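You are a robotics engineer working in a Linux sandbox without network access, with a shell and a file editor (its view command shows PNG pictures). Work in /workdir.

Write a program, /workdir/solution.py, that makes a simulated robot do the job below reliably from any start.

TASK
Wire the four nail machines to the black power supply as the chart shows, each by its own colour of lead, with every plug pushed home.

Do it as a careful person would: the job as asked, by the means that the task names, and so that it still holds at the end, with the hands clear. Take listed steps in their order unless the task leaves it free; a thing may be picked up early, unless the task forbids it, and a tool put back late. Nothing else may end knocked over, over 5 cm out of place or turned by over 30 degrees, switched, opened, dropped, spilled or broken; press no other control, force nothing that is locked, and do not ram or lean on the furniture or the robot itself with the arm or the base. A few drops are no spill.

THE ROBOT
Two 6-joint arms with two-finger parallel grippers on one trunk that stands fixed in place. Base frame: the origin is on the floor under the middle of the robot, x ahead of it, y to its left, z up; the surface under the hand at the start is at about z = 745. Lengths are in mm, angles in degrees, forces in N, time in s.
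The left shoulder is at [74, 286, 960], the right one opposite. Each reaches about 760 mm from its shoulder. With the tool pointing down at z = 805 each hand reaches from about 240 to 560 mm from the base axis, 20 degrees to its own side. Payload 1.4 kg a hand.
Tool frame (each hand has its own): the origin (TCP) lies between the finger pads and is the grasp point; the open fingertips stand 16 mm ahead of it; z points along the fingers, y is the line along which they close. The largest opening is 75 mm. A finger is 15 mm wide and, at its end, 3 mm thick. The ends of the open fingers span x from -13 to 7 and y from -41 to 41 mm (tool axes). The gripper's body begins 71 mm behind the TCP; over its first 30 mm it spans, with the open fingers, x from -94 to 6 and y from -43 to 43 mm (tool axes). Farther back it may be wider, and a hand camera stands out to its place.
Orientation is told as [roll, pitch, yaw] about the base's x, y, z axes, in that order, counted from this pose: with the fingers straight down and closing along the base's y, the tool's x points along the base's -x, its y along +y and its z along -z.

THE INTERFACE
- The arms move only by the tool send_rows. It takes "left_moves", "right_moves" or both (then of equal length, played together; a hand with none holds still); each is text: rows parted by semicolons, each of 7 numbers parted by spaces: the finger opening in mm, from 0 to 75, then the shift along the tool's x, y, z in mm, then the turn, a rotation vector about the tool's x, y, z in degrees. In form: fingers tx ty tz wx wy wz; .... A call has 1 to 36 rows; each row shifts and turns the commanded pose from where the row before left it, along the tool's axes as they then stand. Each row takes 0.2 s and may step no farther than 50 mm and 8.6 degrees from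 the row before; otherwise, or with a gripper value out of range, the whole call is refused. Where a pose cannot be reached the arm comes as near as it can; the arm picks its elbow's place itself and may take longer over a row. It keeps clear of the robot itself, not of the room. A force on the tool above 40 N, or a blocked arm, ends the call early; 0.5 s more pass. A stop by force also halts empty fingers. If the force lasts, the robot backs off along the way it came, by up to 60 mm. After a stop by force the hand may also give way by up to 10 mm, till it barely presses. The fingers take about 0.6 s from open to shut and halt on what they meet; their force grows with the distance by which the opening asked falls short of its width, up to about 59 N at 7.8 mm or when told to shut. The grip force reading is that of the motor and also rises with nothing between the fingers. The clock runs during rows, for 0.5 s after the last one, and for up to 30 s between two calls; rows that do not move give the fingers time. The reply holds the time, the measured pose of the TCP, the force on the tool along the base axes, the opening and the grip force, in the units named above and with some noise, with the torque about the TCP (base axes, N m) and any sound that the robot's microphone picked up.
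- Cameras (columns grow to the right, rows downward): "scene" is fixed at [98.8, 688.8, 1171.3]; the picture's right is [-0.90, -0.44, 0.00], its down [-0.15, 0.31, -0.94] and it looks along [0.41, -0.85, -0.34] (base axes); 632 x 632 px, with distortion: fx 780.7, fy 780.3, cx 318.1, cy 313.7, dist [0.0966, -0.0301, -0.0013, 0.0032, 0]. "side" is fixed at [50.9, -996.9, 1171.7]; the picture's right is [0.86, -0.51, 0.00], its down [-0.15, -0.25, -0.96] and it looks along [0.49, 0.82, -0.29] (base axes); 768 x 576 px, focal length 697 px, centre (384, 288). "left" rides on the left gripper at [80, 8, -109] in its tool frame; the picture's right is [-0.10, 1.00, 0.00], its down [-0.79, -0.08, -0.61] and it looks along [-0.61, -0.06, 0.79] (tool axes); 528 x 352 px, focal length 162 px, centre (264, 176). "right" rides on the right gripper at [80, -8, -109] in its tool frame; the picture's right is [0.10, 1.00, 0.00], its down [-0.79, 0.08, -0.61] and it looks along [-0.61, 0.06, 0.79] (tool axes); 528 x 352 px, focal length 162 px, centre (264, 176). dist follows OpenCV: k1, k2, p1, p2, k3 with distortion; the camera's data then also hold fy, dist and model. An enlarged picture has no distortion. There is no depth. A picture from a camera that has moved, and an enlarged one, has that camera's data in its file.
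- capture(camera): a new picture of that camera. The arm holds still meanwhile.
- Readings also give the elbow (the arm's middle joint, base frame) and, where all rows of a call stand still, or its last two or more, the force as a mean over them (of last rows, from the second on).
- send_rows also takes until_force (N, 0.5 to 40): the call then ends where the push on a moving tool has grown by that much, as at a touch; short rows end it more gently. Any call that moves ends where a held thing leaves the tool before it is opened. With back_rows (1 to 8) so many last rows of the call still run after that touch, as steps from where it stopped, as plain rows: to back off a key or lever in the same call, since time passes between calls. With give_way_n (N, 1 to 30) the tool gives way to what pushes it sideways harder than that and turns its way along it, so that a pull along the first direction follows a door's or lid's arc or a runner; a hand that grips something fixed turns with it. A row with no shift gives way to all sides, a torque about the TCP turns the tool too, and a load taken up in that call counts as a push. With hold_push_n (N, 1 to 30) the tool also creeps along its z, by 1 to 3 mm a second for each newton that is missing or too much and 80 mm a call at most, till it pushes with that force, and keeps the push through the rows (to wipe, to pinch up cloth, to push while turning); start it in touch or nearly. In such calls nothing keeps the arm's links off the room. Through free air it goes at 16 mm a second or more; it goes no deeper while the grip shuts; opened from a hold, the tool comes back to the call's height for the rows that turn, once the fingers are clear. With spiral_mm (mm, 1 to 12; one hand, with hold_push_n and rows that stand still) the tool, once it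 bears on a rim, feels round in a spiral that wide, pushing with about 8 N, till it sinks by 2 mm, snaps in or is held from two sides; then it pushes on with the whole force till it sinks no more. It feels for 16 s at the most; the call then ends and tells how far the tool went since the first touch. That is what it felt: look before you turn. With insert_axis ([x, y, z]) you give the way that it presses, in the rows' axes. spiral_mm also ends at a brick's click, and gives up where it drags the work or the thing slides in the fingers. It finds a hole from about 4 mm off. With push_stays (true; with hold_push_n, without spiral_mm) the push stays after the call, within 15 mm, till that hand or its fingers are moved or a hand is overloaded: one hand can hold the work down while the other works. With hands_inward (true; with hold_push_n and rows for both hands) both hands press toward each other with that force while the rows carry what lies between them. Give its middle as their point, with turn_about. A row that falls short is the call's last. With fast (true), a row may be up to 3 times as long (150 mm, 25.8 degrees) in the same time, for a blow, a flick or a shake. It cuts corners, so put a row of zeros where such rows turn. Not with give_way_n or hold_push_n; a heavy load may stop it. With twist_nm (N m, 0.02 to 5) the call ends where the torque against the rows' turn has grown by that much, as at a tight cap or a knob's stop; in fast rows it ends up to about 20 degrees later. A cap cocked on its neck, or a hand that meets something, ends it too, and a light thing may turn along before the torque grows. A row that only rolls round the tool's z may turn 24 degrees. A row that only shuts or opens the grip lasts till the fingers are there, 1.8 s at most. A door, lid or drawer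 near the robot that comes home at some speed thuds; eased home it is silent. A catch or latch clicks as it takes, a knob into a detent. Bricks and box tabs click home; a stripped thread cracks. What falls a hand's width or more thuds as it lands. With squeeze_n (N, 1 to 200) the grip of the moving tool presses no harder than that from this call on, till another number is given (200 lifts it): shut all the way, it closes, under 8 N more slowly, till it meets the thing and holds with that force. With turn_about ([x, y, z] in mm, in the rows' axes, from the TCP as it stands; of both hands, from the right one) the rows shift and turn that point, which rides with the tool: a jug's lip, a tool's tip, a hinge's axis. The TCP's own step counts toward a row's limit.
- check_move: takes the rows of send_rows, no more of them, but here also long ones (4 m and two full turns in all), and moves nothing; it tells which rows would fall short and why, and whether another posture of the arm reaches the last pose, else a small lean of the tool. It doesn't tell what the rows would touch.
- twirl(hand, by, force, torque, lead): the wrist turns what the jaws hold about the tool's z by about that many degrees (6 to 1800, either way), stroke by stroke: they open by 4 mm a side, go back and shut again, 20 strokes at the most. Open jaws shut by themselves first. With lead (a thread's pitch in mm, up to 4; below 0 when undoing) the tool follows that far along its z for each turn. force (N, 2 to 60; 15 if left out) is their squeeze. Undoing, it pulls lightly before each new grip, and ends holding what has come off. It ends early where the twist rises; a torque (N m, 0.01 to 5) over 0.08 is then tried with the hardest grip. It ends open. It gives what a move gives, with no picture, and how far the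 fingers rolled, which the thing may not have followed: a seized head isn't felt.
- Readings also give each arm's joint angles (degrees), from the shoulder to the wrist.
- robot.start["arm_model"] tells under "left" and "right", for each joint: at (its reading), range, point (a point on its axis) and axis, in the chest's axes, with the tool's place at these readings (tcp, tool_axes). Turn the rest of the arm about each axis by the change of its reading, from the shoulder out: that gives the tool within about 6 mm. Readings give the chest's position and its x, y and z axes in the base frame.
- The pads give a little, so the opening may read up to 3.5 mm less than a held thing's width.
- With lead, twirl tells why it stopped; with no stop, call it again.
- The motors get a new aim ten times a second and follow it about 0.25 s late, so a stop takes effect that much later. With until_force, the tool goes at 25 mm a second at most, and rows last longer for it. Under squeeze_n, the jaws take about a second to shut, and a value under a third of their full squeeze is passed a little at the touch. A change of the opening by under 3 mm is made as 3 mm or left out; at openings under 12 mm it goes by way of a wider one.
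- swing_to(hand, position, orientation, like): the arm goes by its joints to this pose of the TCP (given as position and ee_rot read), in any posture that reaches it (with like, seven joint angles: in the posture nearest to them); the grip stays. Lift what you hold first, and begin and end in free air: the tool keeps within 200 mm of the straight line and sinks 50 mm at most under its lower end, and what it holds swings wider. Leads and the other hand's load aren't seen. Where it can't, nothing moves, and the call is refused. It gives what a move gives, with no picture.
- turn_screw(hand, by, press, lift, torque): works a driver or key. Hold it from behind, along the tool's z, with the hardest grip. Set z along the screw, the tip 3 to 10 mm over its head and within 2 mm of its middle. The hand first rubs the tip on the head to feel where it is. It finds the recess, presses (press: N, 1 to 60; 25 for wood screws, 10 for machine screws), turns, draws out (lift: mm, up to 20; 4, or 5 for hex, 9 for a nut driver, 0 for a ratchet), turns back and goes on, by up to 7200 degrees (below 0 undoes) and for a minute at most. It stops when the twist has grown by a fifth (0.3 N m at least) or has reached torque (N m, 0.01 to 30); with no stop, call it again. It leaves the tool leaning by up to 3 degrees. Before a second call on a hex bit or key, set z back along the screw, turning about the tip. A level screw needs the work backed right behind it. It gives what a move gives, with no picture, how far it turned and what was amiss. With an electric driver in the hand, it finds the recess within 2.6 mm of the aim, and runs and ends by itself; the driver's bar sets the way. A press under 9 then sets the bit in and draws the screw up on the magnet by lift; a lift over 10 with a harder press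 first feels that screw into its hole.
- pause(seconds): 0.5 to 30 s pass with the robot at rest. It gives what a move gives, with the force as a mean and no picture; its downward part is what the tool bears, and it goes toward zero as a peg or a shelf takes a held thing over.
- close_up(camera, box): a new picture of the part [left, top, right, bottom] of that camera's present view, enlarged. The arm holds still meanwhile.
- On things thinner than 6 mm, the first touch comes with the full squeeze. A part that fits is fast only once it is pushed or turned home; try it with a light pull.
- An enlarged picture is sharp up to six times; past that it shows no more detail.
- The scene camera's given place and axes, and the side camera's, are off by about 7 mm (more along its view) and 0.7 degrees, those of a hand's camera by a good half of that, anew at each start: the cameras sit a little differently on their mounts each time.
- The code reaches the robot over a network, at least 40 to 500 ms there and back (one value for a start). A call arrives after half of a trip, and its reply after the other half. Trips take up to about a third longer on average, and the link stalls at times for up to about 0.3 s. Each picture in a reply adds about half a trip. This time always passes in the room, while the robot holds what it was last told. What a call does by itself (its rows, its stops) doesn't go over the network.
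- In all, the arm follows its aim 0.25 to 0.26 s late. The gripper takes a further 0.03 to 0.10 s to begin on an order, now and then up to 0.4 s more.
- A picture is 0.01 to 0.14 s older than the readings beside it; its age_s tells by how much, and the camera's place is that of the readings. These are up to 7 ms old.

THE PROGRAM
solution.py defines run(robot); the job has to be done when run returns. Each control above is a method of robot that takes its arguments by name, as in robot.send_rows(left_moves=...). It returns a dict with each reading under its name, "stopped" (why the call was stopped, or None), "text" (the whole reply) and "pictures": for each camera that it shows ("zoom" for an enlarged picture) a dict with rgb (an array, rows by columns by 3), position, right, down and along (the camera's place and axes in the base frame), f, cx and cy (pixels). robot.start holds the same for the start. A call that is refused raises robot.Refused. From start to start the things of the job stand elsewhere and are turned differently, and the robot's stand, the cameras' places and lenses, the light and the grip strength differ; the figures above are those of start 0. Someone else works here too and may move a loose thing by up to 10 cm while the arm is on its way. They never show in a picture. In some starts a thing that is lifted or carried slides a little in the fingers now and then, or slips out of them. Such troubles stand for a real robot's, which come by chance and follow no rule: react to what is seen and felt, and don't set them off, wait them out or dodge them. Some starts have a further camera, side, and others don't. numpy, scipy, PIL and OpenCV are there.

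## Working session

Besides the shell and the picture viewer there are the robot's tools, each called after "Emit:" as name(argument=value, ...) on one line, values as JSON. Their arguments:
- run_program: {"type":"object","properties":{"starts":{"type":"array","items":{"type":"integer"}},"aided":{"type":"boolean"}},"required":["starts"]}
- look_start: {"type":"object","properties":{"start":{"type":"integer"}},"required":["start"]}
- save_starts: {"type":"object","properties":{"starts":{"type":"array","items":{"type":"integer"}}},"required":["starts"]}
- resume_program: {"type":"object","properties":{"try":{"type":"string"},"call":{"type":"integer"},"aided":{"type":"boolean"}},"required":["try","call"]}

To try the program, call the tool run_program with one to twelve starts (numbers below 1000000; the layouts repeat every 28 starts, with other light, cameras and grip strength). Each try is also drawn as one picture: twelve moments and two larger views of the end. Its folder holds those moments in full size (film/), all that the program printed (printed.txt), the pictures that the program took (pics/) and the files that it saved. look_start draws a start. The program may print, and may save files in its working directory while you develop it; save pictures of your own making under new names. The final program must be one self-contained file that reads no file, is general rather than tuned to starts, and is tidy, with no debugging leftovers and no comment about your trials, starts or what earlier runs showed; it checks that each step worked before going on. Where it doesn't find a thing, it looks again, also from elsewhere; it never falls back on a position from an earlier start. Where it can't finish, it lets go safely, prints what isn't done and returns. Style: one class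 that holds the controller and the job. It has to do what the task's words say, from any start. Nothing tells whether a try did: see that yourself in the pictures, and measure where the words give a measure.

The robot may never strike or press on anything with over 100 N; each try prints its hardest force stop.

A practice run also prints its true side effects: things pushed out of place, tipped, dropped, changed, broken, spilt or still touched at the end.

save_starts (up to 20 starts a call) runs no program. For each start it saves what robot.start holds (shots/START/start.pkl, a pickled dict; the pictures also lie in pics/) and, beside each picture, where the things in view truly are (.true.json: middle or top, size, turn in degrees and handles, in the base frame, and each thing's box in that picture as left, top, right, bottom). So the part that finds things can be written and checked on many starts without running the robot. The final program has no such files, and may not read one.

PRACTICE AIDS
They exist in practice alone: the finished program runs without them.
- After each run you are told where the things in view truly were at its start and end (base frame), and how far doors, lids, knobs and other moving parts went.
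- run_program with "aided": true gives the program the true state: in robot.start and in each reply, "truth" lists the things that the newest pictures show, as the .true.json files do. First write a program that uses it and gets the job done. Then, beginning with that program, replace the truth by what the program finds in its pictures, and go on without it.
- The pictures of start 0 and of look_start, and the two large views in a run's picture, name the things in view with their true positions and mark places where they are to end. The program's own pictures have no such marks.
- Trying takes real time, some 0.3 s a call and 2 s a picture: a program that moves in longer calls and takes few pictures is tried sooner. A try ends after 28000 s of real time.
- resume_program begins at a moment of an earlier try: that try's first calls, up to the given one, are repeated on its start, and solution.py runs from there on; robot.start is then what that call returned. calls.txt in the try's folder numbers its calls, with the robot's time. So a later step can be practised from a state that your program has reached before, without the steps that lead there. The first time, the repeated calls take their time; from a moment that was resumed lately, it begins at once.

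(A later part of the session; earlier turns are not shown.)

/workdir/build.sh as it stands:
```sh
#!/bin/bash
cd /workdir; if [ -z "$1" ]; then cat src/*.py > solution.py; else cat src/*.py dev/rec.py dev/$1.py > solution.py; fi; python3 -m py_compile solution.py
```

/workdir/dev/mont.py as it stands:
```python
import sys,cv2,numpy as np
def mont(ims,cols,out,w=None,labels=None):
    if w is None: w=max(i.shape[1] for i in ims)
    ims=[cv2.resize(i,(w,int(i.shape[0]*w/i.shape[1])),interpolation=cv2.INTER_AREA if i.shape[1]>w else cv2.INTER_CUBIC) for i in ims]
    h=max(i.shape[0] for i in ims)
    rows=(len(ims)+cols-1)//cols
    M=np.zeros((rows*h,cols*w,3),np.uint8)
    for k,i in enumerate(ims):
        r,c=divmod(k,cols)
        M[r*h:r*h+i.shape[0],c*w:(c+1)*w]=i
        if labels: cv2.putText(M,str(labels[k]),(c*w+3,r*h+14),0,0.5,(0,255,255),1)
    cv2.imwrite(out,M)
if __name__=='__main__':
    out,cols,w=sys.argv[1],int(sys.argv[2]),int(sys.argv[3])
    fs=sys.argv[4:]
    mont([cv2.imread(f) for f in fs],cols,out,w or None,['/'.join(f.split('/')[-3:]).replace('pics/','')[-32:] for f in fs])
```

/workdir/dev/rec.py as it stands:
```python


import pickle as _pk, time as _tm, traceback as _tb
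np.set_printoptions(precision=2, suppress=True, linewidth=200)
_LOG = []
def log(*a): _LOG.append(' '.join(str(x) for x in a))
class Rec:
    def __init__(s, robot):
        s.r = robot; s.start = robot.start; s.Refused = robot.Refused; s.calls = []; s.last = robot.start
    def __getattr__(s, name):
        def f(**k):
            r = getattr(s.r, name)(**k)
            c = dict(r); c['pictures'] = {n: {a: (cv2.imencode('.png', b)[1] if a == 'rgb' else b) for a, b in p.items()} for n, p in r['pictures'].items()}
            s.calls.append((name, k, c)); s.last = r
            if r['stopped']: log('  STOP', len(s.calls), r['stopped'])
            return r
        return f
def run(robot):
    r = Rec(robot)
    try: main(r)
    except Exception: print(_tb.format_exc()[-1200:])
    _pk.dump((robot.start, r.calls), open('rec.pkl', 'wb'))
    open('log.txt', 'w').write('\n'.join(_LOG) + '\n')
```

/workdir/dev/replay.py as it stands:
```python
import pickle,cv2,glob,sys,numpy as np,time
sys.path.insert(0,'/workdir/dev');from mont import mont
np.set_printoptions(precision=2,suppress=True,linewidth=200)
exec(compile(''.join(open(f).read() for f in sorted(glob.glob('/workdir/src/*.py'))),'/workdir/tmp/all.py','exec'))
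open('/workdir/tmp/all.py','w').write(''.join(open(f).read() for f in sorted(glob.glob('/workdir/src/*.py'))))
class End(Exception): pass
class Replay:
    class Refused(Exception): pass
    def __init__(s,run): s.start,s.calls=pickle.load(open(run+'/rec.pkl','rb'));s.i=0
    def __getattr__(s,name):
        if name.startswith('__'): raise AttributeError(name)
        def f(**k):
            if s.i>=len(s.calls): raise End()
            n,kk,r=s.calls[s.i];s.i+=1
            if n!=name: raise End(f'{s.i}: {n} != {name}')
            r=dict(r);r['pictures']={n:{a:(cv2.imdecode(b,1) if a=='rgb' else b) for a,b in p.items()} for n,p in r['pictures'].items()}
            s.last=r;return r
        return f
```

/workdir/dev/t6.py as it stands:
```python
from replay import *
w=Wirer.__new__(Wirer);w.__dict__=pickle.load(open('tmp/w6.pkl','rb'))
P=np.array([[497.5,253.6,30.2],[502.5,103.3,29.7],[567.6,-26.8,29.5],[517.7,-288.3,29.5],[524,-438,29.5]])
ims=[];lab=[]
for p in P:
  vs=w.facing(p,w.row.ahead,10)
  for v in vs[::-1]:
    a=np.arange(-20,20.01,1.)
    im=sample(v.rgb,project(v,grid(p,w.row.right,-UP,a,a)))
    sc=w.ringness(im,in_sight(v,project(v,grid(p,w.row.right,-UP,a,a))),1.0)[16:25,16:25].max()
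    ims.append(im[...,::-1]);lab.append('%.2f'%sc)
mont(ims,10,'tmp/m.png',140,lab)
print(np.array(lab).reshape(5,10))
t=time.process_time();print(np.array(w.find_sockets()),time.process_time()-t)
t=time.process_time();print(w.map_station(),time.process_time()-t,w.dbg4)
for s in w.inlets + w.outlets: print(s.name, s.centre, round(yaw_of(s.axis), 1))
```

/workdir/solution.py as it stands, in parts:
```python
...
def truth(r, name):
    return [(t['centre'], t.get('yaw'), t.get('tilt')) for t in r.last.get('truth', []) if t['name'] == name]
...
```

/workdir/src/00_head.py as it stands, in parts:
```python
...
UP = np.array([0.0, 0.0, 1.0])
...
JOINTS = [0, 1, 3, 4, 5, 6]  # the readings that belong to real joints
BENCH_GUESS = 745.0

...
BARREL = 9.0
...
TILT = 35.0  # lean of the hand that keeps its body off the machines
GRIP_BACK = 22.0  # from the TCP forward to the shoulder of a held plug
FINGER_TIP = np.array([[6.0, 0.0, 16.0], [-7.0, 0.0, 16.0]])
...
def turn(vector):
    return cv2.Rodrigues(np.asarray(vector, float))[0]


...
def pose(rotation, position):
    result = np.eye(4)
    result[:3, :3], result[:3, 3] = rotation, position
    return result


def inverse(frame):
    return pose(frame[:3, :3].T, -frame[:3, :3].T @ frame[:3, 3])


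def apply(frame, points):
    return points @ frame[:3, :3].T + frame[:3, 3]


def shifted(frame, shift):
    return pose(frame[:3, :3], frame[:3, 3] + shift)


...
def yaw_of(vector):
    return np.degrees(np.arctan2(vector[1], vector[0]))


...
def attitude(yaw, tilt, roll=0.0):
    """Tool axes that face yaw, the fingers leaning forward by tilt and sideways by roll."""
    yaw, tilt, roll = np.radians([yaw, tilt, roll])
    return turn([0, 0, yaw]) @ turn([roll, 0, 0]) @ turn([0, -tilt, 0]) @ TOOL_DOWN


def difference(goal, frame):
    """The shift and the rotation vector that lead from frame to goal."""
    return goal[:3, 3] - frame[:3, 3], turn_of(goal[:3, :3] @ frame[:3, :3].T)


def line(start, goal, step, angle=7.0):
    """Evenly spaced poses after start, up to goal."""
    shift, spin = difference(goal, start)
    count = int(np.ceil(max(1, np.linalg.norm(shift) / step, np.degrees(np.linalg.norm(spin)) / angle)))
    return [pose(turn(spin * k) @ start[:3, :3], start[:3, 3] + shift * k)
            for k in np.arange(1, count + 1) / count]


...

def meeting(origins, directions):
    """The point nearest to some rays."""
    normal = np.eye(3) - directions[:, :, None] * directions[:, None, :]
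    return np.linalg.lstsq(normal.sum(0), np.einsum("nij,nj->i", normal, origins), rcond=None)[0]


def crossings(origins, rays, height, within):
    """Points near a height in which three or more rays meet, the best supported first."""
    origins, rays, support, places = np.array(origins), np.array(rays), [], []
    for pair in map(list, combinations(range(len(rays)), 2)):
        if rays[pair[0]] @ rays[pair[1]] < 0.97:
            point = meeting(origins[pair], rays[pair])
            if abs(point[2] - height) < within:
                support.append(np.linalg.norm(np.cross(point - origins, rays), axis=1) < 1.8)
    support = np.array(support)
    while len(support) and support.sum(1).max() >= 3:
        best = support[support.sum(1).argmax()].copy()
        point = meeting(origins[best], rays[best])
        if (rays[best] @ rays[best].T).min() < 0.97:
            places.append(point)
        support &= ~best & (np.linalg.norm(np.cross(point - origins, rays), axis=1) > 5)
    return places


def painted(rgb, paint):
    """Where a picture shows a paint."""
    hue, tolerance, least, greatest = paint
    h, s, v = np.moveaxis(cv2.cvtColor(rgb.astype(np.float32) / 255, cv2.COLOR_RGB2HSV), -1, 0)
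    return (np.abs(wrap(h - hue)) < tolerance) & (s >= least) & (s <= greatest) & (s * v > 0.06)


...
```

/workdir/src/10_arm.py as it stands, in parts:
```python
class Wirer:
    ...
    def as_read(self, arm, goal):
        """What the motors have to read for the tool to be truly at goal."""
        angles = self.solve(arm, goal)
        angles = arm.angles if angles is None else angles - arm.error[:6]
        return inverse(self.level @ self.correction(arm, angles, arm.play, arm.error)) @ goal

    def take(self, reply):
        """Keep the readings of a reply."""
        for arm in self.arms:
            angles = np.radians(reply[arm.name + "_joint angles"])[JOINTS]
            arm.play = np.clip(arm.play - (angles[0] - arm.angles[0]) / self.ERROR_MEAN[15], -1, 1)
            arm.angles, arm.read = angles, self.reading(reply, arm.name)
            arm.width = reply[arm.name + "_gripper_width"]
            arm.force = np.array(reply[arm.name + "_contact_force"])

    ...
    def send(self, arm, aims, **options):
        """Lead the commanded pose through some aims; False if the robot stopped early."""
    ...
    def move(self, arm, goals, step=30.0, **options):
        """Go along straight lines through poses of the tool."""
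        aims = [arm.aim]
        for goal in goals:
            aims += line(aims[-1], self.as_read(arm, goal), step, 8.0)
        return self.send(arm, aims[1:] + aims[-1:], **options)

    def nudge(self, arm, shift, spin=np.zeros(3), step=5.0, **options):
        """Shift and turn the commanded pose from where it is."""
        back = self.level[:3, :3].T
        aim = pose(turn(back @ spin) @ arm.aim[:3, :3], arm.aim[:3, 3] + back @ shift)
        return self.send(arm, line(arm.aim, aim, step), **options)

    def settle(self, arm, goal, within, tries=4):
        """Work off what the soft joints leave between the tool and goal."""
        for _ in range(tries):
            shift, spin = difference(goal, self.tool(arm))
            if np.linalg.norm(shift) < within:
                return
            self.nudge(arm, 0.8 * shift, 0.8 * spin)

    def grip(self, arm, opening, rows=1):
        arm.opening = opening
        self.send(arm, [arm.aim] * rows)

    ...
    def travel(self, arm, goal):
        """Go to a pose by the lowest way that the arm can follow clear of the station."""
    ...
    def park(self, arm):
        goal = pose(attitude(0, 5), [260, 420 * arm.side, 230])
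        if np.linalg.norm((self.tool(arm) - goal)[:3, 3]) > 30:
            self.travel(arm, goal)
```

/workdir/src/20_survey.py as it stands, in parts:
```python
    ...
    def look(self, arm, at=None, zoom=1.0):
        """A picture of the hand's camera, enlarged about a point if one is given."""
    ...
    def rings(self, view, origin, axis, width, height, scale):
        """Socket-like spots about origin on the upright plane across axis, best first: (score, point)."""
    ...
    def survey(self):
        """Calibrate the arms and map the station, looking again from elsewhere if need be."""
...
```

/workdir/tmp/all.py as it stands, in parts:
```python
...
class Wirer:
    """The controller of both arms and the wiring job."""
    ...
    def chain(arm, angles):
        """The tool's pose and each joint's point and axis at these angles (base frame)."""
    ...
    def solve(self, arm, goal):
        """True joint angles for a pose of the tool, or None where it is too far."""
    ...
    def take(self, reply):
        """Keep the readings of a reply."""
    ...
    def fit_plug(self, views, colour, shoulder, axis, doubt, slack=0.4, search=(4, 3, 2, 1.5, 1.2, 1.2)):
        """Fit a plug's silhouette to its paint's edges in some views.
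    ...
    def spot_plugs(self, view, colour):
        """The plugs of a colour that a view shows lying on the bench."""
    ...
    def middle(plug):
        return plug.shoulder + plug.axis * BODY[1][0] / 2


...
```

```bash
cd /workdir && python3 - <<'E'
s=open('src/00_head.py').read()
a=s.index("def crossings");b=s.index("def painted")
s=s[:a]+'''def crossings(origins, rays, height, within):
    """Points near a height in which three or more rays meet, the best supported first."""
    origins, rays, places = np.reshape(origins, (-1, 3)), np.reshape(rays, (-1, 3)), []
    pairs = np.argwhere(np.triu(np.abs(rays @ rays.T) < 0.97))
    points = meeting(origins[pairs], rays[pairs])
    close = np.linalg.norm(np.cross(points - origins[pairs[:, 0]], rays[pairs[:, 0]]), axis=1) < 1.8
    points = points[close & (np.abs(points[:, 2] - height) < within)]
    support = np.linalg.norm(np.cross(points[:, None] - origins, rays), axis=2) < 1.8
    while len(support) and support.sum(1).max() >= 3:
        best = support[support.sum(1).argmax()].copy()
        point = meeting(origins[best], rays[best])
        if (rays[best] @ rays[best].T).min() < 0.97:
            places.append(point)
        support &= ~best & (np.linalg.norm(np.cross(point - origins, rays), axis=1) > 5)
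    return places


'''+s[b:]
a=s.index("def meeting");b=s.index("def crossings")
s=s[:a]+'''def meeting(origins, directions):
    """The point nearest to a bundle of rays, or to each of several bundles."""
    normal = np.eye(3) * (1 + 1e-9) - directions[..., :, None] * directions[..., None, :]
    return np.linalg.solve(normal.sum(-3), (normal @ origins[..., None]).sum(-3))[..., 0]


'''+s[b:]
open('src/00_head.py','w').write(s)
E
export OMP_NUM_THREADS=1 OPENBLAS_NUM_THREADS=1; python3 dev/t6.py | tail -11
cat > dev/t7.py <<'E'
from replay import *
r=Replay(sys.argv[1]);w=Wirer(r);w.level=np.eye(4)
D=[]
for i,(n,k,c) in enumerate(r.calls):
    if n!='send_rows':continue
    for arm in w.arms:
        if arm.name+'_moves' in k:
            for row in k[arm.name+'_moves'].split(';'):
                v=np.array(row.split(),float);arm.aim=arm.aim@pose(turn(np.radians(v[4:])),v[1:4])
    w.take(c);a=w.arms[0]
    q=w.solve(a,a.aim);q0=w.solve(a,a.read)
    T,P,A=w.chain(a,q0)
    J=np.vstack([np.cross(A,T[:3,3]-P).T/1000,A.T])
    tau=-J.T@np.r_[c['left_contact_force'],c['left_ft_torque']]
    D.append(np.r_[q-q0,tau])
    if i>228: print(i,np.degrees(q-q0),tau,c['left_contact_force'],c['left_ft_torque'])
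D=np.array(D)
for j in range(6): print(j,np.polyfit(D[:,j],D[:,6+j],1),np.corrcoef(D[:,j],D[:,6+j])[0,1], np.degrees(np.percentile(np.abs(D[:-25,j]),[50,90,100])))
print(r.calls[-5][2]['text'])
E
python3 dev/t7.py runs/006_start0
```

```text
 [ 524.2  -438.52   30.08]
 [ 556.45  284.49   52.23]] 21.532576475
True 35.720614651999995 (np.float64(-4.214519470978011), array([-1.04, -0.01]), array([-0.55,  0.02, -0.25, -0.74,  0.04,  0.28,  0.12,  0.06,  0.88,  0.  ,  1.06,  0.87,  0.42, -0.73, -0.75, -0.28]))
nail drill [497.14 253.47  33.44] 1.4
wax warmer [ 517.01 -288.17   34.01] 2.7
brush cleaner [ 523.6  -438.53   33.74] 2.3
dust fan [502.08 102.94  33.25] 2.8
outlet 1 [567.21 -27.21  34.04] 2.4
outlet 2 [568.46 -69.23  34.28] 2.4
outlet 3 [ 570.44 -111.33   34.11] 2.4
outlet 4 [ 572.34 -153.57   34.06] 2.4
230 [ 0.1   0.55 -0.28 -0.08  0.03  0.07] [ 0.38 -1.67 -1.93 -0.86 -0.08  0.  ] [-2.5, 2.0, -2.9] [-0.09, -0.1, 0.05]
232 [-0.09  0.37 -0.73  0.21 -0.03 -0.02] [ 0.38 -0.47 -1.05 -0.61 -0.16  0.09] [-2.0, 1.9, 0.0] [0.02, 0.01, 0.0]
233 [-0.01  0.24 -0.11 -0.11  0.07 -0.09] [-0.45  0.07  1.29  0.75  0.14 -0.11] [3.8, -3.1, -1.2] [0.15, 0.14, 0.08]
234 [-0.04  0.04 -0.02  0.01  0.01 -0.12] [-0.41  0.01  0.07  0.03  0.15 -0.04] [-0.2, -0.9, 0.0] [0.01, 0.03, 0.01]
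235 [-0.21 -0.06 -0.13  0.12 -0.04 -0.14] [-0.22 -1.51 -0.85 -0.21  0.17 -0.04] [0.2, -0.6, -3.7] [-0.04, -0.04, -0.01]
236 [-0.07 -0.2  -0.17  0.15 -0.02 -0.15] [-0.18 -0.69 -0.23  0.01  0.08 -0.07] [0.5, -0.8, -1.9] [0.01, -0.02, 0.05]
237 [-0.1  -0.31 -0.25  0.2  -0.01 -0.17] [-0.15 -0.47 -0.26 -0.05  0.07  0.  ] [0.0, -0.3, -1.2] [-0.01, -0.04, -0.02]
238 [-0.14 -0.01 -0.52  0.12 -0.13 -0.22] [-0.22  0.07 -0.31 -0.21  0.03 -0.03] [-1.5, 0.1, 0.6] [0.0, -0.04, 0.04]
239 [-0.16  0.23 -0.43  0.1  -0.19 -0.3 ] [-0.23 -0.43 -1.19 -0.65  0.07 -0.01] [-3.4, 1.0, 0.1] [-0.06, -0.08, 0.03]
240 [-0.17  0.34 -0.54 -0.15  0.   -0.14] [-0.37 -1.24 -1.88 -0.94  0.1  -0.03] [-4.1, 0.9, -1.5] [-0.02, -0.1, 0.08]
241 [-0.26  0.41 -0.58 -0.63  0.04 -0.18] [-0.08 -0.49 -1.15 -0.6  -0.01 -0.04] [-3.1, 1.1, -0.2] [-0.05, -0.13, 0.08]
243 [-0.33  0.51 -0.76 -0.84  0.14 -0.16] [-0.57 -0.18 -1.29 -0.75  0.18 -0.06] [-4.7, 0.8, 0.9] [-0.1, -0.13, 0.04]
244 [-0.42  0.68 -0.72 -1.58  0.21 -0.22] [ 0.15 -0.24 -1.49 -0.92 -0.16  0.07] [-4.5, 2.4, 1.1] [0.0, -0.13, 0.04]
245 [-0.51  0.89 -0.84 -2.08  0.29 -0.16] [-0.7   0.32 -0.99 -0.7   0.15 -0.02] [-4.9, 0.6, 2.1] [-0.03, -0.14, 0.03]
246 [-0.6   1.01 -0.79 -2.77  0.41 -0.11] [-0.72  0.7  -1.12 -0.91  0.1  -0.01] [-6.2, 1.1, 3.5] [0.0, -0.13, 0.06]
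248 [-0.6   1.19 -0.86 -3.33  0.66  0.02] [-0.9   0.88 -1.64 -1.29  0.15 -0.01] [-8.6, 1.8, 4.6] [-0.05, -0.2, 0.06]
249 [-0.76  1.4  -1.02 -3.75  0.56 -0.12] [-0.9   0.73 -1.35 -1.1   0.12  0.03] [-7.2, 1.2, 3.9] [0.04, -0.15, 0.04]
250 [-0.83  1.59 -1.21 -4.15  0.68 -0.1 ] [-1.12  0.9  -1.22 -1.05  0.24 -0.05] [-7.4, 0.7, 4.2] [-0.02, -0.15, 0.07]
251 [-0.86  1.66 -0.95 -5.12  0.71 -0.11] [-1.28  0.45 -1.84 -1.44  0.22 -0.01] [-8.6, 0.8, 3.8] [0.1, -0.11, 0.1]
253 [-0.98  1.77 -1.04 -5.6   0.71 -0.14] [-1.08  1.42 -1.36 -1.33  0.12  0.01] [-9.0, 1.5, 6.0] [0.05, -0.19, 0.08]
254 [-1.05  1.77 -0.7  -6.66  0.8  -0.11] [-1.28  2.23 -1.43 -1.66  0.13  0.06] [-11.2, 2.1, 8.6] [0.06, -0.2, 0.06]
255 [-1.07  1.88 -0.7  -7.25  0.97 -0.06] [-1.41  1.56 -2.56 -2.33  0.21  0.05] [-13.7, 2.9, 8.1] [0.04, -0.17, 0.09]
256 [-1.16  2.07 -0.9  -7.64  1.06 -0.04] [-2.08  2.43 -1.33 -1.66  0.47 -0.13] [-12.2, 0.5, 9.0] [-0.02, -0.21, 0.14]
258 [-0.01  0.    0.14 -0.82  1.1   0.28] [-0.45  0.31  1.12  0.65  0.22 -0.02] [2.8, -2.2, -0.4] [0.02, 0.09, -0.08]
259 [-0.03 -0.14  0.42 -1.11  0.73  0.23] [ 0.27  0.33  0.51  0.25 -0.05  0.01] [1.3, 0.1, 0.4] [-0.03, 0.05, -0.03]
260 [ 0.04 -0.39  0.32  0.04  0.02  0.07] [-0.03  0.04  0.13  0.11  0.    0.  ] [0.3, -0.2, -0.1] [0.0, -0.04, -0.01]
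0 [56.89  0.03] 0.6583428909734126 [0.17 0.33 0.41]
1 [38.95 -0.25] 0.5609555908088019 [0.33 0.49 0.79]
2 [45.11 -0.36] 0.45295150156881425 [0.24 0.64 1.18]
3 [10.91 -0.27] 0.5343203420521959 [0.26 0.66 1.09]
4 [4.09 0.04] 0.23266516662262712 [0.35 0.52 0.66]
5 [ 2.96 -0.02] 0.1774928142779663 [0.26 0.37 0.62]
t: 513.6
left_position: [484.7, 98.7, 794.7]
left_ee_rot: [-2.9, -35.8, 0.1]
left_contact_force: [2.8, -2.2, -0.4]
left_ft_torque: [0.02, 0.09, -0.08]
left_gripper_width: 10.9
left_grip_force: 58.8
left_joint angles: [28.0, 35.6, 0.0, 106.8, 4.0, 103.4, 23.2]
left_elbow: [212.9, 217.8, 1174.8]
right_position: [426.7, -48.2, 830.0]
right_ee_rot: [1.0, -46.5, 77.1]
right_contact_force: [-1.7, -1.5, -0.6]
right_ft_torque: [-0.01, 0.01, -0.03]
right_gripper_width: 0.0
right_grip_force: 45.1
right_joint angles: [25.0, 28.4, 0.0, 112.7, 6.7, 54.4, -41.9]
right_elbow: [192.0, -238.0, 1192.0]
left joints allow a turn about the tool's z of: [140.0, -90.0]
chest position: [-0.0, 0.1, 960.1]
chest axes: [[1.0, 0.0, 0.0], [0.0, 1.0, 0.0], [0.0, 0.0, 1.0]]
```

```bash
cd /workdir && python3 - <<'E'
s=open('src/10_arm.py').read()
s=s.replace('''    def take(self, reply):''','''    def bearing(self, arm, read, point, force):
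        """The aim that makes the soft joints hold a read pose while the tool pushes with a force at a point."""
        angles = self.solve(arm, self.level @ read)
        angles = arm.angles if angles is None else angles
        tool, points, axes = self.chain(arm, angles)
        torques = np.cross(axes, apply(inverse(self.level), point) - points) @ (force @ self.level[:3, :3])
        return self.chain(arm, angles + torques / STIFFNESS)[0] @ inverse(tool) @ read

    def take(self, reply):''')
open('src/10_arm.py','w').write(s)
s=open('src/00_head.py').read()
s=s.replace("BENCH_GUESS = 745.0","STIFFNESS = np.array([80e3, 80e3, 80e3, 10e3, 10e3, 10e3])  # of the joints, N mm a radian\nBENCH_GUESS = 745.0")
open('src/00_head.py','w').write(s)
E
cat >> dev/rec.py <<'E'
def ck(w, name, **extra):
    d = {k: v for k, v in w.__dict__.items() if k not in ('robot', 'views', 'links')}
    log('CK', name, len(w.robot.calls))
    _pk.dump((d, extra), open(f'ck_{name}.pkl', 'wb'))
def load(r, path):
    w = Wirer.__new__(Wirer); w.__dict__, extra = _pk.load(open('/workdir/runs/' + path, 'rb'))
    w.robot = r; w.views = []; w.links = []
    if 'left_position' in r.start: w.take(r.start)
    return w, Record(**extra)
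def extra_text(r):
    return [l for l in r.last['text'].split('\n') if not l.startswith(('t:', 'left', 'right', 'chest'))]
E
cat > dev/x.py <<'E'
def main(r):
    w = Wirer(r); t = _tm.process_time()
    ok = w.survey(); log(ok, _tm.process_time() - t)
    for s in w.inlets + w.outlets: log(s.name, s.centre, round(yaw_of(s.axis), 1))
    L, R = w.arms
    w.park(R)
    ck(w, 'survey')
    w.travel(L, pose(attitude(0, 0), [420, 20, 130]))
    ps = w.spot_plugs(w.look(L), 'green')
    p = max(ps, key=lambda p: p.shoulder[0])
    def grasp(p): return pose(attitude(yaw_of(p.axis), TILT), p.shoulder - GRIP_BACK * p.axis + 10.5 * UP)
    L.opening = 26; vs = []
    for h in (75, 25):
        (w.travel(L, shifted(grasp(p), h * UP)) if h > 50 else w.move(L, [shifted(grasp(p), h * UP)]))
        vs.insert(0, w.look(L, w.middle(p), 4))
        p = w.fit_plug(vs, 'green', p.shoulder, p.axis, (4, 4, 2, 5, 1.5)); log(p)
    G = grasp(p)
    w.move(L, [shifted(G, 6 * UP)]); w.settle(L, shifted(G, 6 * UP), 0.8)
    for k in range(4):
        w.nudge(L, -2 * UP); log('down', -difference(G, w.tool(L))[0], L.force)
    w.grip(L, 0, 2); log('grip', L.width, r.last['left_grip_force'], -difference(G, w.tool(L))[0])
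    T = w.tool(L); sh = apply(inverse(T), p.shoulder); ax = T[:3, :3].T @ p.axis; log('inhand', sh, ax); sh[1] = ax[1] = 0
    s = w.inlets[3]
    def at(gap, up=0):
        Q = attitude(yaw_of(s.axis), np.degrees(np.arctan2(ax[2], -ax[0])))
        return pose(Q, s.centre - (gap + BARREL) * s.axis + up * UP - Q @ sh)
    w.travel(L, at(40, 25))
    w.travel(R, pose(attitude(80, 45), s.centre - 60 * s.axis + 130 * w.row.right + 60 * UP))
    T = w.tool(L); m = apply(T, sh - 14 * ax)
    vs = [w.look(L, m, 5)]; T = vs[0].tool
    q = w.fit_plug(vs, 'green', apply(T, sh), T[:3, :3] @ ax, (3, 1, 3, 1, 8), slack=1.5)
    sh, ax = apply(inverse(T), q.shoulder), T[:3, :3].T @ q.axis; log(sh, ax)
    w.move(L, [at(20), at(6)])
    w.settle(L, at(4), 0.5, 6)
    ck(w, 'pre', sh=sh, ax=ax, G=at(0))
    push(r, w, sh, ax, at(0))
def push(r, w, sh, ax, G):
    L, R = w.arms; s = w.inlets[3]
    F = np.array([s.axis, np.cross(UP, s.axis), UP])
    def state(tag):
        T = w.tool(L); log(tag, F @ (apply(T, sh) - s.centre), np.degrees(difference(T, G)[1]), L.force, extra_text(r))
    state('pre')
    for k in range(4):
        w.nudge(L, 2.5 * s.axis); state(k)
    for f in (3, 6, 9, 12, 15, 18, 21, 24, 27, 30, 20, 10, 3, 0):
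        T = w.tool(L); P = apply(T, sh); Q = pose(G[:3, :3], P - G[:3, :3] @ sh)
        aim = w.bearing(L, w.as_read(L, Q), P, f * s.axis)
        ok = w.send(L, line(L.aim, aim, 8)); state(f'F{f}')
        if f % 6 == 0: w.look(R, s.centre - 15 * s.axis, 6); log(truth(r, 'green plug'))
        if not ok: break
    w.grip(L, 26, 2); state('open')
    w.move(L, [shifted(w.tool(L), 40 * UP - 15 * s.axis)])
    w.look(L, s.centre, 5); w.look(R, s.centre - 15 * s.axis, 6); log(truth(r, 'green plug'))
E
./build.sh x
```

```text
(no output)
```

Emit:
run_program(starts=[0], aided=true)

```text
start 0: the program ran to its end; ended at 204 s after 113 calls; force stops 0; side effects: green lead b is still touched; picture: runs/007_start0/film.png
truly, at the start (base frame, mm): red lead middle [439.0, -313.0, 747.0]; red plug middle [430.0, -143.0, 751.0], turned 176.0 degrees; red plug middle [474.0, -147.0, 751.0], turned 0.0 degrees; green lead middle [340.0, 187.0, 747.0]; green plug middle [332.0, 17.0, 751.0], turned 155.0 degrees; green plug middle [377.0, 21.0, 751.0], turned -179.0 degrees; yellow lead middle [377.0, 120.0, 748.0]; yellow plug middle [357.0, -49.0, 751.0], turned 2.0 degrees; yellow plug middle [402.0, -48.0, 751.0], turned 3.0 degrees; blue lead middle [325.0, -359.0, 747.0]; blue plug middle [343.0, -190.0, 751.0], turned -13.0 degrees; blue plug middle [387.0, -201.0, 751.0], turned -13.0 degrees; wax warmer middle [573.0, -286.0, 796.0], turned -88.0 degrees; dust fan middle [560.0, 104.0, 779.0], turned -88.0 degrees; brush cleaner middle [579.0, -436.0, 797.0], turned -88.0 degrees; nail drill middle [555.0, 254.0, 791.0], turned -88.0 degrees
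truly, at the end (base frame, mm): red lead middle [439.0, -313.0, 747.0]; red plug middle [430.0, -143.0, 751.0], turned 176.0 degrees; red plug middle [474.0, -147.0, 751.0], turned 0.0 degrees; green lead middle [351.0, 192.0, 752.0]; green plug middle [332.0, 17.0, 751.0], turned 33.0 degrees; green plug middle [495.0, 102.0, 779.0], turned -170.0 degrees; yellow lead middle [377.0, 120.0, 748.0]; yellow plug middle [357.0, -49.0, 751.0], turned 3.0 degrees; yellow plug middle [401.0, -48.0, 751.0], turned 4.0 degrees; blue lead middle [325.0, -359.0, 747.0]; blue plug middle [343.0, -190.0, 751.0], turned -13.0 degrees; blue plug middle [387.0, -201.0, 751.0], turned -13.0 degrees; dust fan middle [561.0, 104.0, 779.0], turned -88.0 degrees; nail drill middle [555.0, 254.0, 791.0], turned -88.0 degrees; power supply middle [691.0, -86.0, 779.0], turned -88.0 degrees; wax warmer middle [573.0, -286.0, 796.0], turned -88.0 degrees
Traceback (most recent call last):
  File "solution.py", line 833, in run
    try: main(r)
         ~~~~^^^
  File "solution.py", line 883, in main
    push(r, w, sh, ax, at(0))
    ~~~~^^^^^^^^^^^^^^^^^^^^^
  File "solution.py", line 896, in push
    if f % 6 == 0: w.look(R, s.centre - 15 * s.axis, 6); log(truth(r, 'green plug'))
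                                                             ^^^^^
NameError: name 'truth' is not defined
```

```bash
cd /workdir && cat runs/007_start0/log.txt | cut -c1-200; cat >> dev/rec.py <<'E'
def truth(r, name):
    return [(t['centre'], t.get('yaw'), t.get('tilt')) for t in r.last.get('truth', []) if t['name'] == name]
E
python3 - <<'E'
s=open('/workdir/dev/x.py').read()
s=s[s.index('def push'):]+'''
def main(r):
    w, e = load(r, '007_start0/ck_pre.pkl')
    push(r, w, e.sh, e.ax, e.G)
'''
open('/workdir/dev/y.py','w').write(s)
E
./build.sh y; sed -n 100,108p runs/007_start0/calls.txt
```

```text
True 54.081585415
nail drill [496.34 254.64  33.59] 1.1
wax warmer [ 517.14 -286.25   33.78] 3.4
brush cleaner [ 523.53 -436.34   33.93] 2.5
dust fan [502.01 104.27  33.21] 2.0
outlet 1 [567.41 -25.85  33.82] 2.1
outlet 2 [568.01 -67.83  34.32] 2.1
outlet 3 [ 569.9  -109.88   34.25] 2.1
outlet 4 [ 571.96 -152.05   34.04] 2.1
CK survey 80
namespace(colour='green', shoulder=array([366.24,   8.6 ,   5.49]), axis=array([ 0.09, -1.  , -0.01]), scores=array([1.]))
namespace(colour='green', shoulder=array([366.59,   8.73,   4.81]), axis=array([ 0.09, -1.  , -0.01]), scores=array([1., 1.]))
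down [ 0.81 -1.18  4.85] [ 3.  -2.7 -0.6]
down [ 0.83 -0.66  3.47] [ 1.2 -1.1  1.1]
down [ 0.44 -1.04  1.65] [0.3 0.1 0.5]
down [ 1.18 -1.45  0.52] [-0.5 -0.8  0.8]
grip 10.6 59.1 [ 1.29 -1.76  0.11]
inhand [-10.23  -1.11  20.4 ] [-0.81  0.    0.58]
[-10.46   0.1   20.27] [-0.81 -0.    0.59]
CK pre 106
pre [-13.48   1.47  -0.9 ] [0.08 0.12 0.38] [-2.   1.4 -0.8] []
0 [-11.93   0.06   0.49] [-0.01 -0.06  0.3 ] [-1.  -0.5  0.1] []
1 [-9.58 -0.75  1.42] [-0.08 -0.17  0.33] [-0.8 -0.5  1.3] []
2 [-8.65 -1.28  0.79] [-0.01  0.04  0.3 ] [-2.5  1.9 -0.1] []
3 [-8.01 -1.18  0.21] [0.23 0.44 0.28] [-3.5  1.9 -0.5] []
F3 [-6.46 -0.19  0.58] [ 0.15 -0.34  0.31] [-0.8 -0.8  0.6] []
F6 [-2.8   1.18  2.35] [ 0.16 -1.01  0.29] [-4.3 -1.2  0.4] []
100 190.5 s send_rows
101 191.5 s send_rows
102 192.5 s send_rows
103 193.4 s send_rows
104 194.3 s send_rows
105 195.3 s send_rows
106 196.2 s send_rows
107 197.2 s send_rows
108 198.2 s send_rows
```

Emit:
resume_program(try="007_start0", call=106, aided=true)

```text
start 0: the program ran to its end; ended at 220 s after 21 calls; force stops 0; side effects: none; picture: runs/008_start0/film.png
truly, at the start (base frame, mm): red lead middle [439.0, -313.0, 747.0]; red plug middle [430.0, -143.0, 751.0], turned 176.0 degrees; red plug middle [474.0, -147.0, 751.0], turned 0.0 degrees; green lead middle [340.0, 187.0, 747.0]; green plug middle [332.0, 17.0, 751.0], turned 155.0 degrees; green plug middle [377.0, 21.0, 751.0], turned -179.0 degrees; yellow lead middle [377.0, 120.0, 748.0]; yellow plug middle [357.0, -49.0, 751.0], turned 2.0 degrees; yellow plug middle [402.0, -48.0, 751.0], turned 3.0 degrees; blue lead middle [325.0, -359.0, 747.0]; blue plug middle [343.0, -190.0, 751.0], turned -13.0 degrees; blue plug middle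 [387.0, -201.0, 751.0], turned -13.0 degrees; wax warmer middle [573.0, -286.0, 796.0], turned -88.0 degrees; dust fan middle [560.0, 104.0, 779.0], turned -88.0 degrees; brush cleaner middle [579.0, -436.0, 797.0], turned -88.0 degrees; nail drill middle [555.0, 254.0, 791.0], turned -88.0 degrees
truly, at the end (base frame, mm): red lead middle [439.0, -313.0, 747.0]; red plug middle [430.0, -143.0, 751.0], turned 176.0 degrees; red plug middle [474.0, -147.0, 751.0], turned 0.0 degrees; green lead middle [350.0, 192.0, 752.0]; green plug middle [332.0, 17.0, 751.0], turned 27.0 degrees; green plug middle [495.0, 106.0, 780.0], turned 13.0 degrees; yellow lead middle [377.0, 120.0, 748.0]; yellow plug middle [357.0, -49.0, 751.0], turned 3.0 degrees; yellow plug middle [401.0, -48.0, 751.0], turned 4.0 degrees; blue lead middle [325.0, -359.0, 747.0]; blue plug middle [343.0, -190.0, 751.0], turned -13.0 degrees; blue plug middle [387.0, -201.0, 751.0], turned -13.0 degrees; dust fan middle [555.0, 106.0, 779.0], turned -90.0 degrees; nail drill middle [555.0, 254.0, 791.0], turned -88.0 degrees; power supply middle [691.0, -86.0, 779.0], turned -88.0 degrees; wax warmer middle [573.0, -286.0, 796.0], turned -88.0 degrees
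```

```bash
cd /workdir && d=$(ls -d runs/* | tail -1); cat $d/log.txt | cut -c1-200; python3 dev/mont.py tmp/m.png 4 400 $(ls $d/pics/*zoom.png | tail -8)
```

```text
pre [-13.69   1.38  -1.21] [0.08 0.12 0.38] [-1.5  1.2 -0.1] []
0 [-12.44   0.4    0.19] [-0.    0.03  0.22] [0.4 0.5 1.2] []
1 [-9.59 -1.07  1.93] [-0.08 -0.17  0.26] [-2.4  0.5  0.3] []
2 [-8.73 -1.03  1.11] [0.08 0.03 0.35] [-3.3  1.1  0.5] []
3 [-7.71 -0.88 -0.07] [0.22 0.44 0.28] [-6.8  2.6  1.3] []
F3 [-6.44 -0.23 -0.04] [-0.01 -0.34  0.29] [-5.8  1.7  0.1] []
F6 [-3.14  1.27  1.73] [ 0.08 -0.93  0.53] [-5.5  0.9 -0.5] []
[([332.0, 17.0, 751.0], 34.0, 90), ([495.0, 102.0, 779.0], -172.0, 91)]
F9 [-0.88  1.8   2.68] [-0.09 -0.9   0.22] [-9.9  0.4 -2.7] []
F12 [2.2  2.35 3.49] [ 0.05 -0.96  0.04] [-12.6   1.8  -3. ] []
[([332.0, 17.0, 751.0], 32.0, 90), ([499.0, 102.0, 779.0], -171.0, 91)]
F15 [5.94 2.82 3.34] [-0.26 -1.35  0.1 ] [-14.4   0.1  -0.7] ['heard: snap']
F18 [7.01 3.34 4.28] [-0.27 -1.14  0.11] [-24.5   2.8  -4.2] []
[([332.0, 17.0, 751.0], 28.0, 90), ([501.0, 102.0, 779.0], 150.0, 90)]
F21 [8.15 3.55 4.62] [-0.12 -0.84  0.23] [-20.5   0.4   0.6] []
F24 [9.11 4.02 5.12] [-0.04 -0.74  0.29] [-21.5  -2.    0.1] []
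[([332.0, 17.0, 751.0], 29.0, 90), ([501.0, 102.0, 779.0], 17.0, 90)]
  STOP 17 stopped in row 4 (left hand): the arm was blocked; the commanded pose is now the measured one
F27 [-4.3   5.13  0.59] [-0.19  2.54 -0.37] [-3.   1.3 -0.1] ['stops so far: 1', 'stopped in row 4 (left hand): the arm was blocked; the commanded pose is now the measured one']
open [-0.99  6.31  2.08] [0.07 1.64 0.07] [-2.8  0.8  2.8] ['stops so far: 1']
[([332.0, 17.0, 751.0], 27.0, 90), ([495.0, 106.0, 780.0], 13.0, 88)]
```

View /workdir/tmp/m.png

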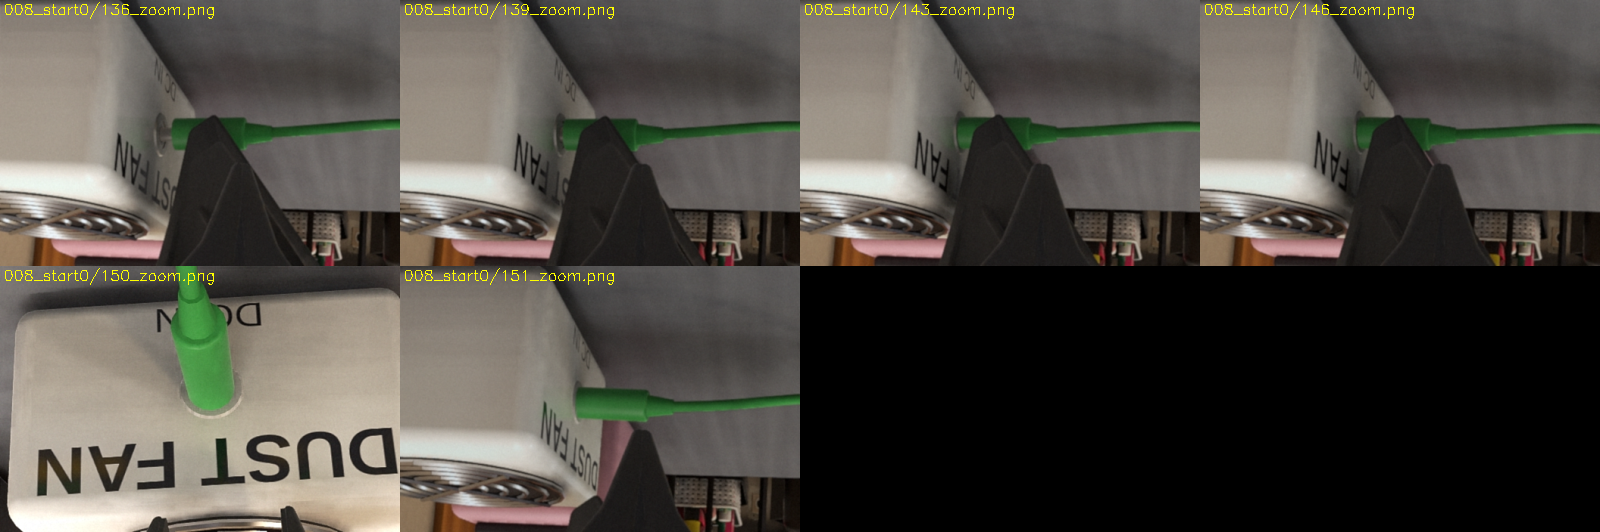

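```bash
cd /workdir && python3 - <<'E'
s=open('src/10_arm.py').read()
a=s.index("    def nudge(");b=s.index("    def grip(")
s=s[:a]+'''    def nudge(self, arm, *shifts, spin=np.zeros(3), step=6.0):
        """Shift the commanded pose from where it is, leg by leg, after turning it by spin."""
        back, aims = self.level[:3, :3].T, [arm.aim]
        for shift in shifts:
            aims += line(aims[-1], pose(turn(back @ spin) @ arm.aim[:3, :3], aims[-1][:3, 3] + back @ shift), step)
        return self.send(arm, aims[1:] + aims[-1:])

    def settle(self, arm, goal, way, within):
        """Work off what friction leaves between the tool and goal, each time coming in along way."""
        for _ in range(5):
            shift, spin = difference(goal, self.tool(arm))
            if np.linalg.norm(shift - 0.7 * (shift @ way) * way) < within:
                break
            self.nudge(arm, 0.85 * shift - RUN_UP * way, RUN_UP * way, spin=0.85 * spin)

'''+s[b:]
open('src/10_arm.py','w').write(s)
s=open('src/00_head.py').read()
s=s.replace("GRIP_BACK = 22.0","RUN_UP = 10.0  # a straight way after which every joint trails its command steadily\nGRIP_BACK = 22.0")
s=s.replace("[80e3, 80e3, 80e3, 10e3, 10e3, 10e3]","[70e3, 70e3, 70e3, 9e3, 9e3, 9e3]")
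open('src/00_head.py','w').write(s)
E
cat > dev/y.py <<'E'
def main(r):
    w, e = load(r, '007_start0/ck_pre.pkl'); sh, ax, G = e.sh, e.ax, e.G
    L, R = w.arms; s = w.inlets[3]
    F = np.array([s.axis, np.cross(UP, s.axis), UP])
    def state(tag):
        T = w.tool(L); log(tag, F @ (apply(T, sh) - s.centre), np.degrees(difference(T, G)[1]), L.force, extra_text(r))
    for gap, up in ((30, -12), (30, -6), (24, -8), (24, 0), (20, 10), (20, 25), (30, 30)):
        w.move(L, [shifted(G, -(gap + BARREL) * s.axis + up * UP)]); v = w.look(L, s.centre, 5)
        log(gap, up, [(round(a, 2), F @ (b - s.centre)) for a, b in w.rings(v, s.centre, s.axis, 6, 6, 3)])
    for dy, dz in ((0, 5), (5, 0), (0, -5), (-5, 0), (0, 3.5), (3.5, 0), (0, -3.5), (-3.5, 0), (0, 2), (2, 0), (0, -2), (-2, 0), (0, 0)):
        Q = shifted(G, np.array([-12, dy, dz]) @ F); n = len(r.calls)
        w.move(L, [shifted(Q, -12 * s.axis), Q], step=6); w.settle(L, Q, s.axis, 0.5); state(f'== {dy} {dz} n={len(r.calls) - n}')
        w.nudge(L, 6 * s.axis); state('touch')
        A = L.aim
        for f in (3, 0):
            aim = w.bearing(L, A, s.centre, f * s.axis)
            w.send(L, line(L.aim, aim, 5)); state(f'F{f}')
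            if f: w.look(R, s.centre - 15 * s.axis, 6); log(truth(r, 'green plug')[1:], truth(r, 'dust fan'))
        w.nudge(L, -20 * s.axis)
E
./build.sh y
```

```text
(no output)
```

Emit:
resume_program(try="007_start0", call=106, aided=true)

```text
start 0: the program ran to its end; ended at 429 s after 147 calls; force stops 0; side effects: green lead b is still touched; picture: runs/009_start0/film.png
truly, at the start (base frame, mm): red lead middle [439.0, -313.0, 747.0]; red plug middle [430.0, -143.0, 751.0], turned 176.0 degrees; red plug middle [474.0, -147.0, 751.0], turned 0.0 degrees; green lead middle [340.0, 187.0, 747.0]; green plug middle [332.0, 17.0, 751.0], turned 155.0 degrees; green plug middle [377.0, 21.0, 751.0], turned -179.0 degrees; yellow lead middle [377.0, 120.0, 748.0]; yellow plug middle [357.0, -49.0, 751.0], turned 2.0 degrees; yellow plug middle [402.0, -48.0, 751.0], turned 3.0 degrees; blue lead middle [325.0, -359.0, 747.0]; blue plug middle [343.0, -190.0, 751.0], turned -13.0 degrees; blue plug middle [387.0, -201.0, 751.0], turned -13.0 degrees; wax warmer middle [573.0, -286.0, 796.0], turned -88.0 degrees; dust fan middle [560.0, 104.0, 779.0], turned -88.0 degrees; brush cleaner middle [579.0, -436.0, 797.0], turned -88.0 degrees; nail drill middle [555.0, 254.0, 791.0], turned -88.0 degrees
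truly, at the end (base frame, mm): red lead middle [439.0, -313.0, 747.0]; red plug middle [430.0, -143.0, 751.0], turned 176.0 degrees; red plug middle [474.0, -147.0, 751.0], turned 0.0 degrees; green lead middle [335.0, 190.0, 751.0]; green plug middle [332.0, 17.0, 751.0], turned 12.0 degrees; green plug middle [465.0, 103.0, 772.0], turned -27.0 degrees; yellow lead middle [373.0, 120.0, 748.0]; yellow plug middle [357.0, -49.0, 751.0], turned 3.0 degrees; yellow plug middle [401.0, -48.0, 751.0], turned 4.0 degrees; blue lead middle [325.0, -359.0, 747.0]; blue plug middle [343.0, -190.0, 751.0], turned -13.0 degrees; blue plug middle [387.0, -201.0, 751.0], turned -13.0 degrees; dust fan middle [560.0, 104.0, 779.0], turned -88.0 degrees; nail drill middle [555.0, 254.0, 791.0], turned -88.0 degrees; power supply middle [691.0, -86.0, 779.0], turned -88.0 degrees; wax warmer middle [573.0, -286.0, 796.0], turned -88.0 degrees
```

```bash
cd /workdir && d=$(ls -d runs/* | tail -1); cat $d/log.txt | cut -c1-200; python3 dev/mont.py tmp/m.png 4 400 $(ls $d/pics/*zoom.png | tail -20 | head -8)
```

```text
30 -12 []
30 -6 []
24 -8 []
24 0 []
20 10 []
20 25 []
30 30 []
== 0 5 n=3 [-21.33  -0.33   5.3 ] [ 0.01 -0.18 -0.21] [-0.8 -0.5  1.3] []
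touch [-15.97   0.27   4.03] [ 0.16 -0.16 -0.1 ] [-0.7  1.1  0.2] []
F3 [-7.98 -0.17  8.68] [-0.06 -1.26  0.3 ] [-5.6  1.4 -0.1] []
[([491.0, 101.0, 787.0], -177.0, 92)] [([560.0, 104.0, 779.0], -88.0, 0)]
F0 [-13.88   1.38   4.78] [ 0.23  0.05 -0.03] [-1.1  0.1  0.1] []
== 5 0 n=4 [-20.76   4.65   0.11] [-0.01 -0.16 -0.11] [-1.7  0.2 -0.3] []
touch [-14.86   5.72  -0.8 ] [ 0.13 -0.03  0.12] [-1.6  0.9  0.1] []
F3 [-8.27  5.23  3.41] [-0.08 -0.93  0.42] [-2.3  0.   1.3] []
[([491.0, 106.0, 781.0], -178.0, 91)] [([560.0, 104.0, 779.0], -88.0, 0)]
F0 [-14.44   6.92  -1.35] [0.28 0.28 0.14] [-2.2  1.6  0.5] []
== 0 -5 n=6 [-20.15  -0.26  -3.97] [-0.16  0.1  -0.02] [-2.   0.  -0.5] []
touch [-14.91   0.18  -4.97] [0.07 0.23 0.06] [-6.7  3.1  1.3] []
F3 [-7.28 -1.08 -0.57] [-0.13 -1.45  0.24] [-5.4  2.   1.5] []
[([492.0, 100.0, 777.0], 180.0, 92)] [([560.0, 104.0, 779.0], -88.0, 0)]
F0 [-8.89 -1.64 -2.07] [-0.15 -0.75  0.06] [-4.9  3.6  0.6] []
== -5 0 n=4 [-20.54  -4.89  -0.42] [0.03 0.06 0.19] [-1.8  1.1  0.2] []
touch [-15.51  -3.82  -0.7 ] [0.25 0.18 0.36] [-2.7  0.8 -0.9] []
F3 [-8.29 -4.1   2.73] [-0.21 -1.08  0.39] [-4.8  0.4  0.2] []
[([491.0, 97.0, 781.0], 176.0, 92)] [([560.0, 104.0, 779.0], -88.0, 0)]
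F0 [-12.85  -2.59  -0.68] [0.09 0.01 0.17] [-2.8  1.4  0.1] []
== 0 3.5 n=3 [-20.86  -0.52   3.56] [-0.08 -0.07 -0.47] [-1.2 -0.4  0.4] []
touch [-15.07  -1.16   2.73] [-0.09  0.04 -0.26] [-2.5  0.9  0.1] []
F3 [-7.89 -1.22  7.  ] [-0.56 -0.94 -0.13] [-2.3 -0.8  0.2] []
[([491.0, 99.0, 785.0], 163.0, 91)] [([560.0, 104.0, 779.0], -88.0, 0)]
F0 [-13.64   0.86   2.46] [-0.02  0.27 -0.29] [-2.6  0.8 -0.4] []
== 3.5 0 n=6 [-20.96   3.49   0.06] [0.24 0.22 0.07] [-1.7  1.7  1.3] []
touch [-15.51   4.7   -1.22] [0.3  0.25 0.13] [-1.6  0.4 -0.1] []
F3 [-8.01  4.19  2.76] [-0.24 -0.84  0.4 ] [-6.5  2.1  0.8] []
[([491.0, 105.0, 781.0], 174.0, 91)] [([560.0, 104.0, 779.0], -88.0, 0)]
F0 [-13.18   5.64  -0.68] [0.37 0.47 0.13] [ 1.7 -0.5  0.6] []
== 0 -3.5 n=6 [-19.39  -0.8   -3.62] [-0.16 -0.18 -0.22] [-2.1  0.2 -0.1] []
touch [-14.26  -0.92  -4.72] [-0.08 -0.06 -0.16] [-1.7  0.2 -0.8] []
F3 [-6.98 -0.72  0.09] [-0.3  -1.06  0.33] [-3.7  1.4 -0.4] []
[([492.0, 100.0, 778.0], 171.0, 91)] [([560.0, 104.0, 779.0], -88.0, 0)]
F0 [-8.44 -0.89 -0.79] [-0.39 -0.67  0.31] [-0.9  0.4  0. ] []
== -3.5 0 n=6 [-20.39  -2.64  -1.45] [0.01 0.18 0.09] [-1.7  0.1  0.1] []
touch [-15.19  -3.47  -1.42] [0.09 0.1  0.05] [ 1.4 -1.1 -0.6] []
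F3 [-8.   -3.59  2.  ] [-0.27 -1.38  0.42] [-3.6  1.5  0.8] []
[([491.0, 97.0, 780.0], 173.0, 92)] [([560.0, 104.0, 779.0], -88.0, 0)]
F0 [-13.4   -3.    -1.23] [-0.15  0.01  0.07] [ 1.6 -1.4  0.4] []
== 0 2 n=6 [-21.49   0.53   1.3 ] [ 0.01 -0.01  0.09] [-1.1  0.8  0.3] []
touch [-16.28   0.15  -0.19] [0.16 0.02 0.01] [-1.2  1.2  0. ] []
F3 [-8.27  0.29  3.97] [ 0.1  -1.05  0.32] [-6.4  0.4  0. ] []
[([491.0, 101.0, 782.0], -171.0, 91)] [([560.0, 104.0, 779.0], -88.0, 0)]
F0 [-13.36   0.25   1.34] [ 0.15  0.15 -0.16] [-0.3  1.1 -3.8] []
== 2 0 n=6 [-20.23   1.79   1.09] [ 0.   -0.08 -0.01] [-1.1  0.9  0.4] []
touch [-14.77   2.02  -1.04] [0.14 0.15 0.02] [-1.5  0.8  0.5] []
F3 [-7.34  1.    2.76] [-0.55 -1.15  0.36] [-1.  -1.6 -1.4] []
[([492.0, 102.0, 780.0], 161.0, 91)] [([560.0, 104.0, 779.0], -88.0, 0)]
F0 [-10.46   2.12   0.9 ] [-0.34 -0.35  0.26] [ 0.5 -0.4  0.2] []
== 0 -2 n=6 [-20.11  -0.1   -3.28] [-0.15 -0.21  0.17] [-2.2  0.5  0.3] []
touch [-15.75  -0.02  -4.69] [0.08 0.02 0.15] [-1.8  0.5  0.1] []
F3 [-7.16 -0.9   0.94] [-0.3  -1.26  0.33] [ 0.4 -0.9 -1.1] []
[([492.0, 100.0, 779.0], 172.0, 91)] [([560.0, 104.0, 779.0], -88.0, 0)]
F0 [-9.41 -0.69 -0.84] [-0.3  -0.87  0.37] [-0.3  0.1  0.3] []
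== -2 0 n=6 [-20.78  -1.97   0.26] [-0.07 -0.   -0.17] [-2.5  0.6 -0.3] []
touch [-15.46  -1.84  -0.94] [ 0.    0.12 -0.1 ] [-1.8  0.6  0.6] []
F3 [-8.   -2.6   3.64] [-0.37 -1.27  0.27] [-3.  -1.1  0.6] []
[([491.0, 98.0, 781.0], 169.0, 91)] [([560.0, 104.0, 779.0], -88.0, 0)]
F0 [-12.21  -0.83   0.13] [ 0.   -0.26 -0.01] [ 0.2 -0.2  1. ] []
== 0 0 n=6 [-21.78   1.11  -0.17] [ 0.08  0.21 -0.04] [-5.4  2.3 -0.4] []
touch [-16.04  -0.3   -1.58] [ 0.07  0.23 -0.04] [-2.9  0.6  0.4] []
F3 [-7.89 -1.    2.95] [-0.22 -1.25  0.19] [-1.1  0.3 -0.5] []
[([492.0, 100.0, 780.0], 178.0, 91)] [([560.0, 104.0, 779.0], -88.0, 0)]
F0 [-12.36  -0.57   0.16] [-0.17 -0.05 -0.12] [ 5.2 -3.5 -0.8] []
```

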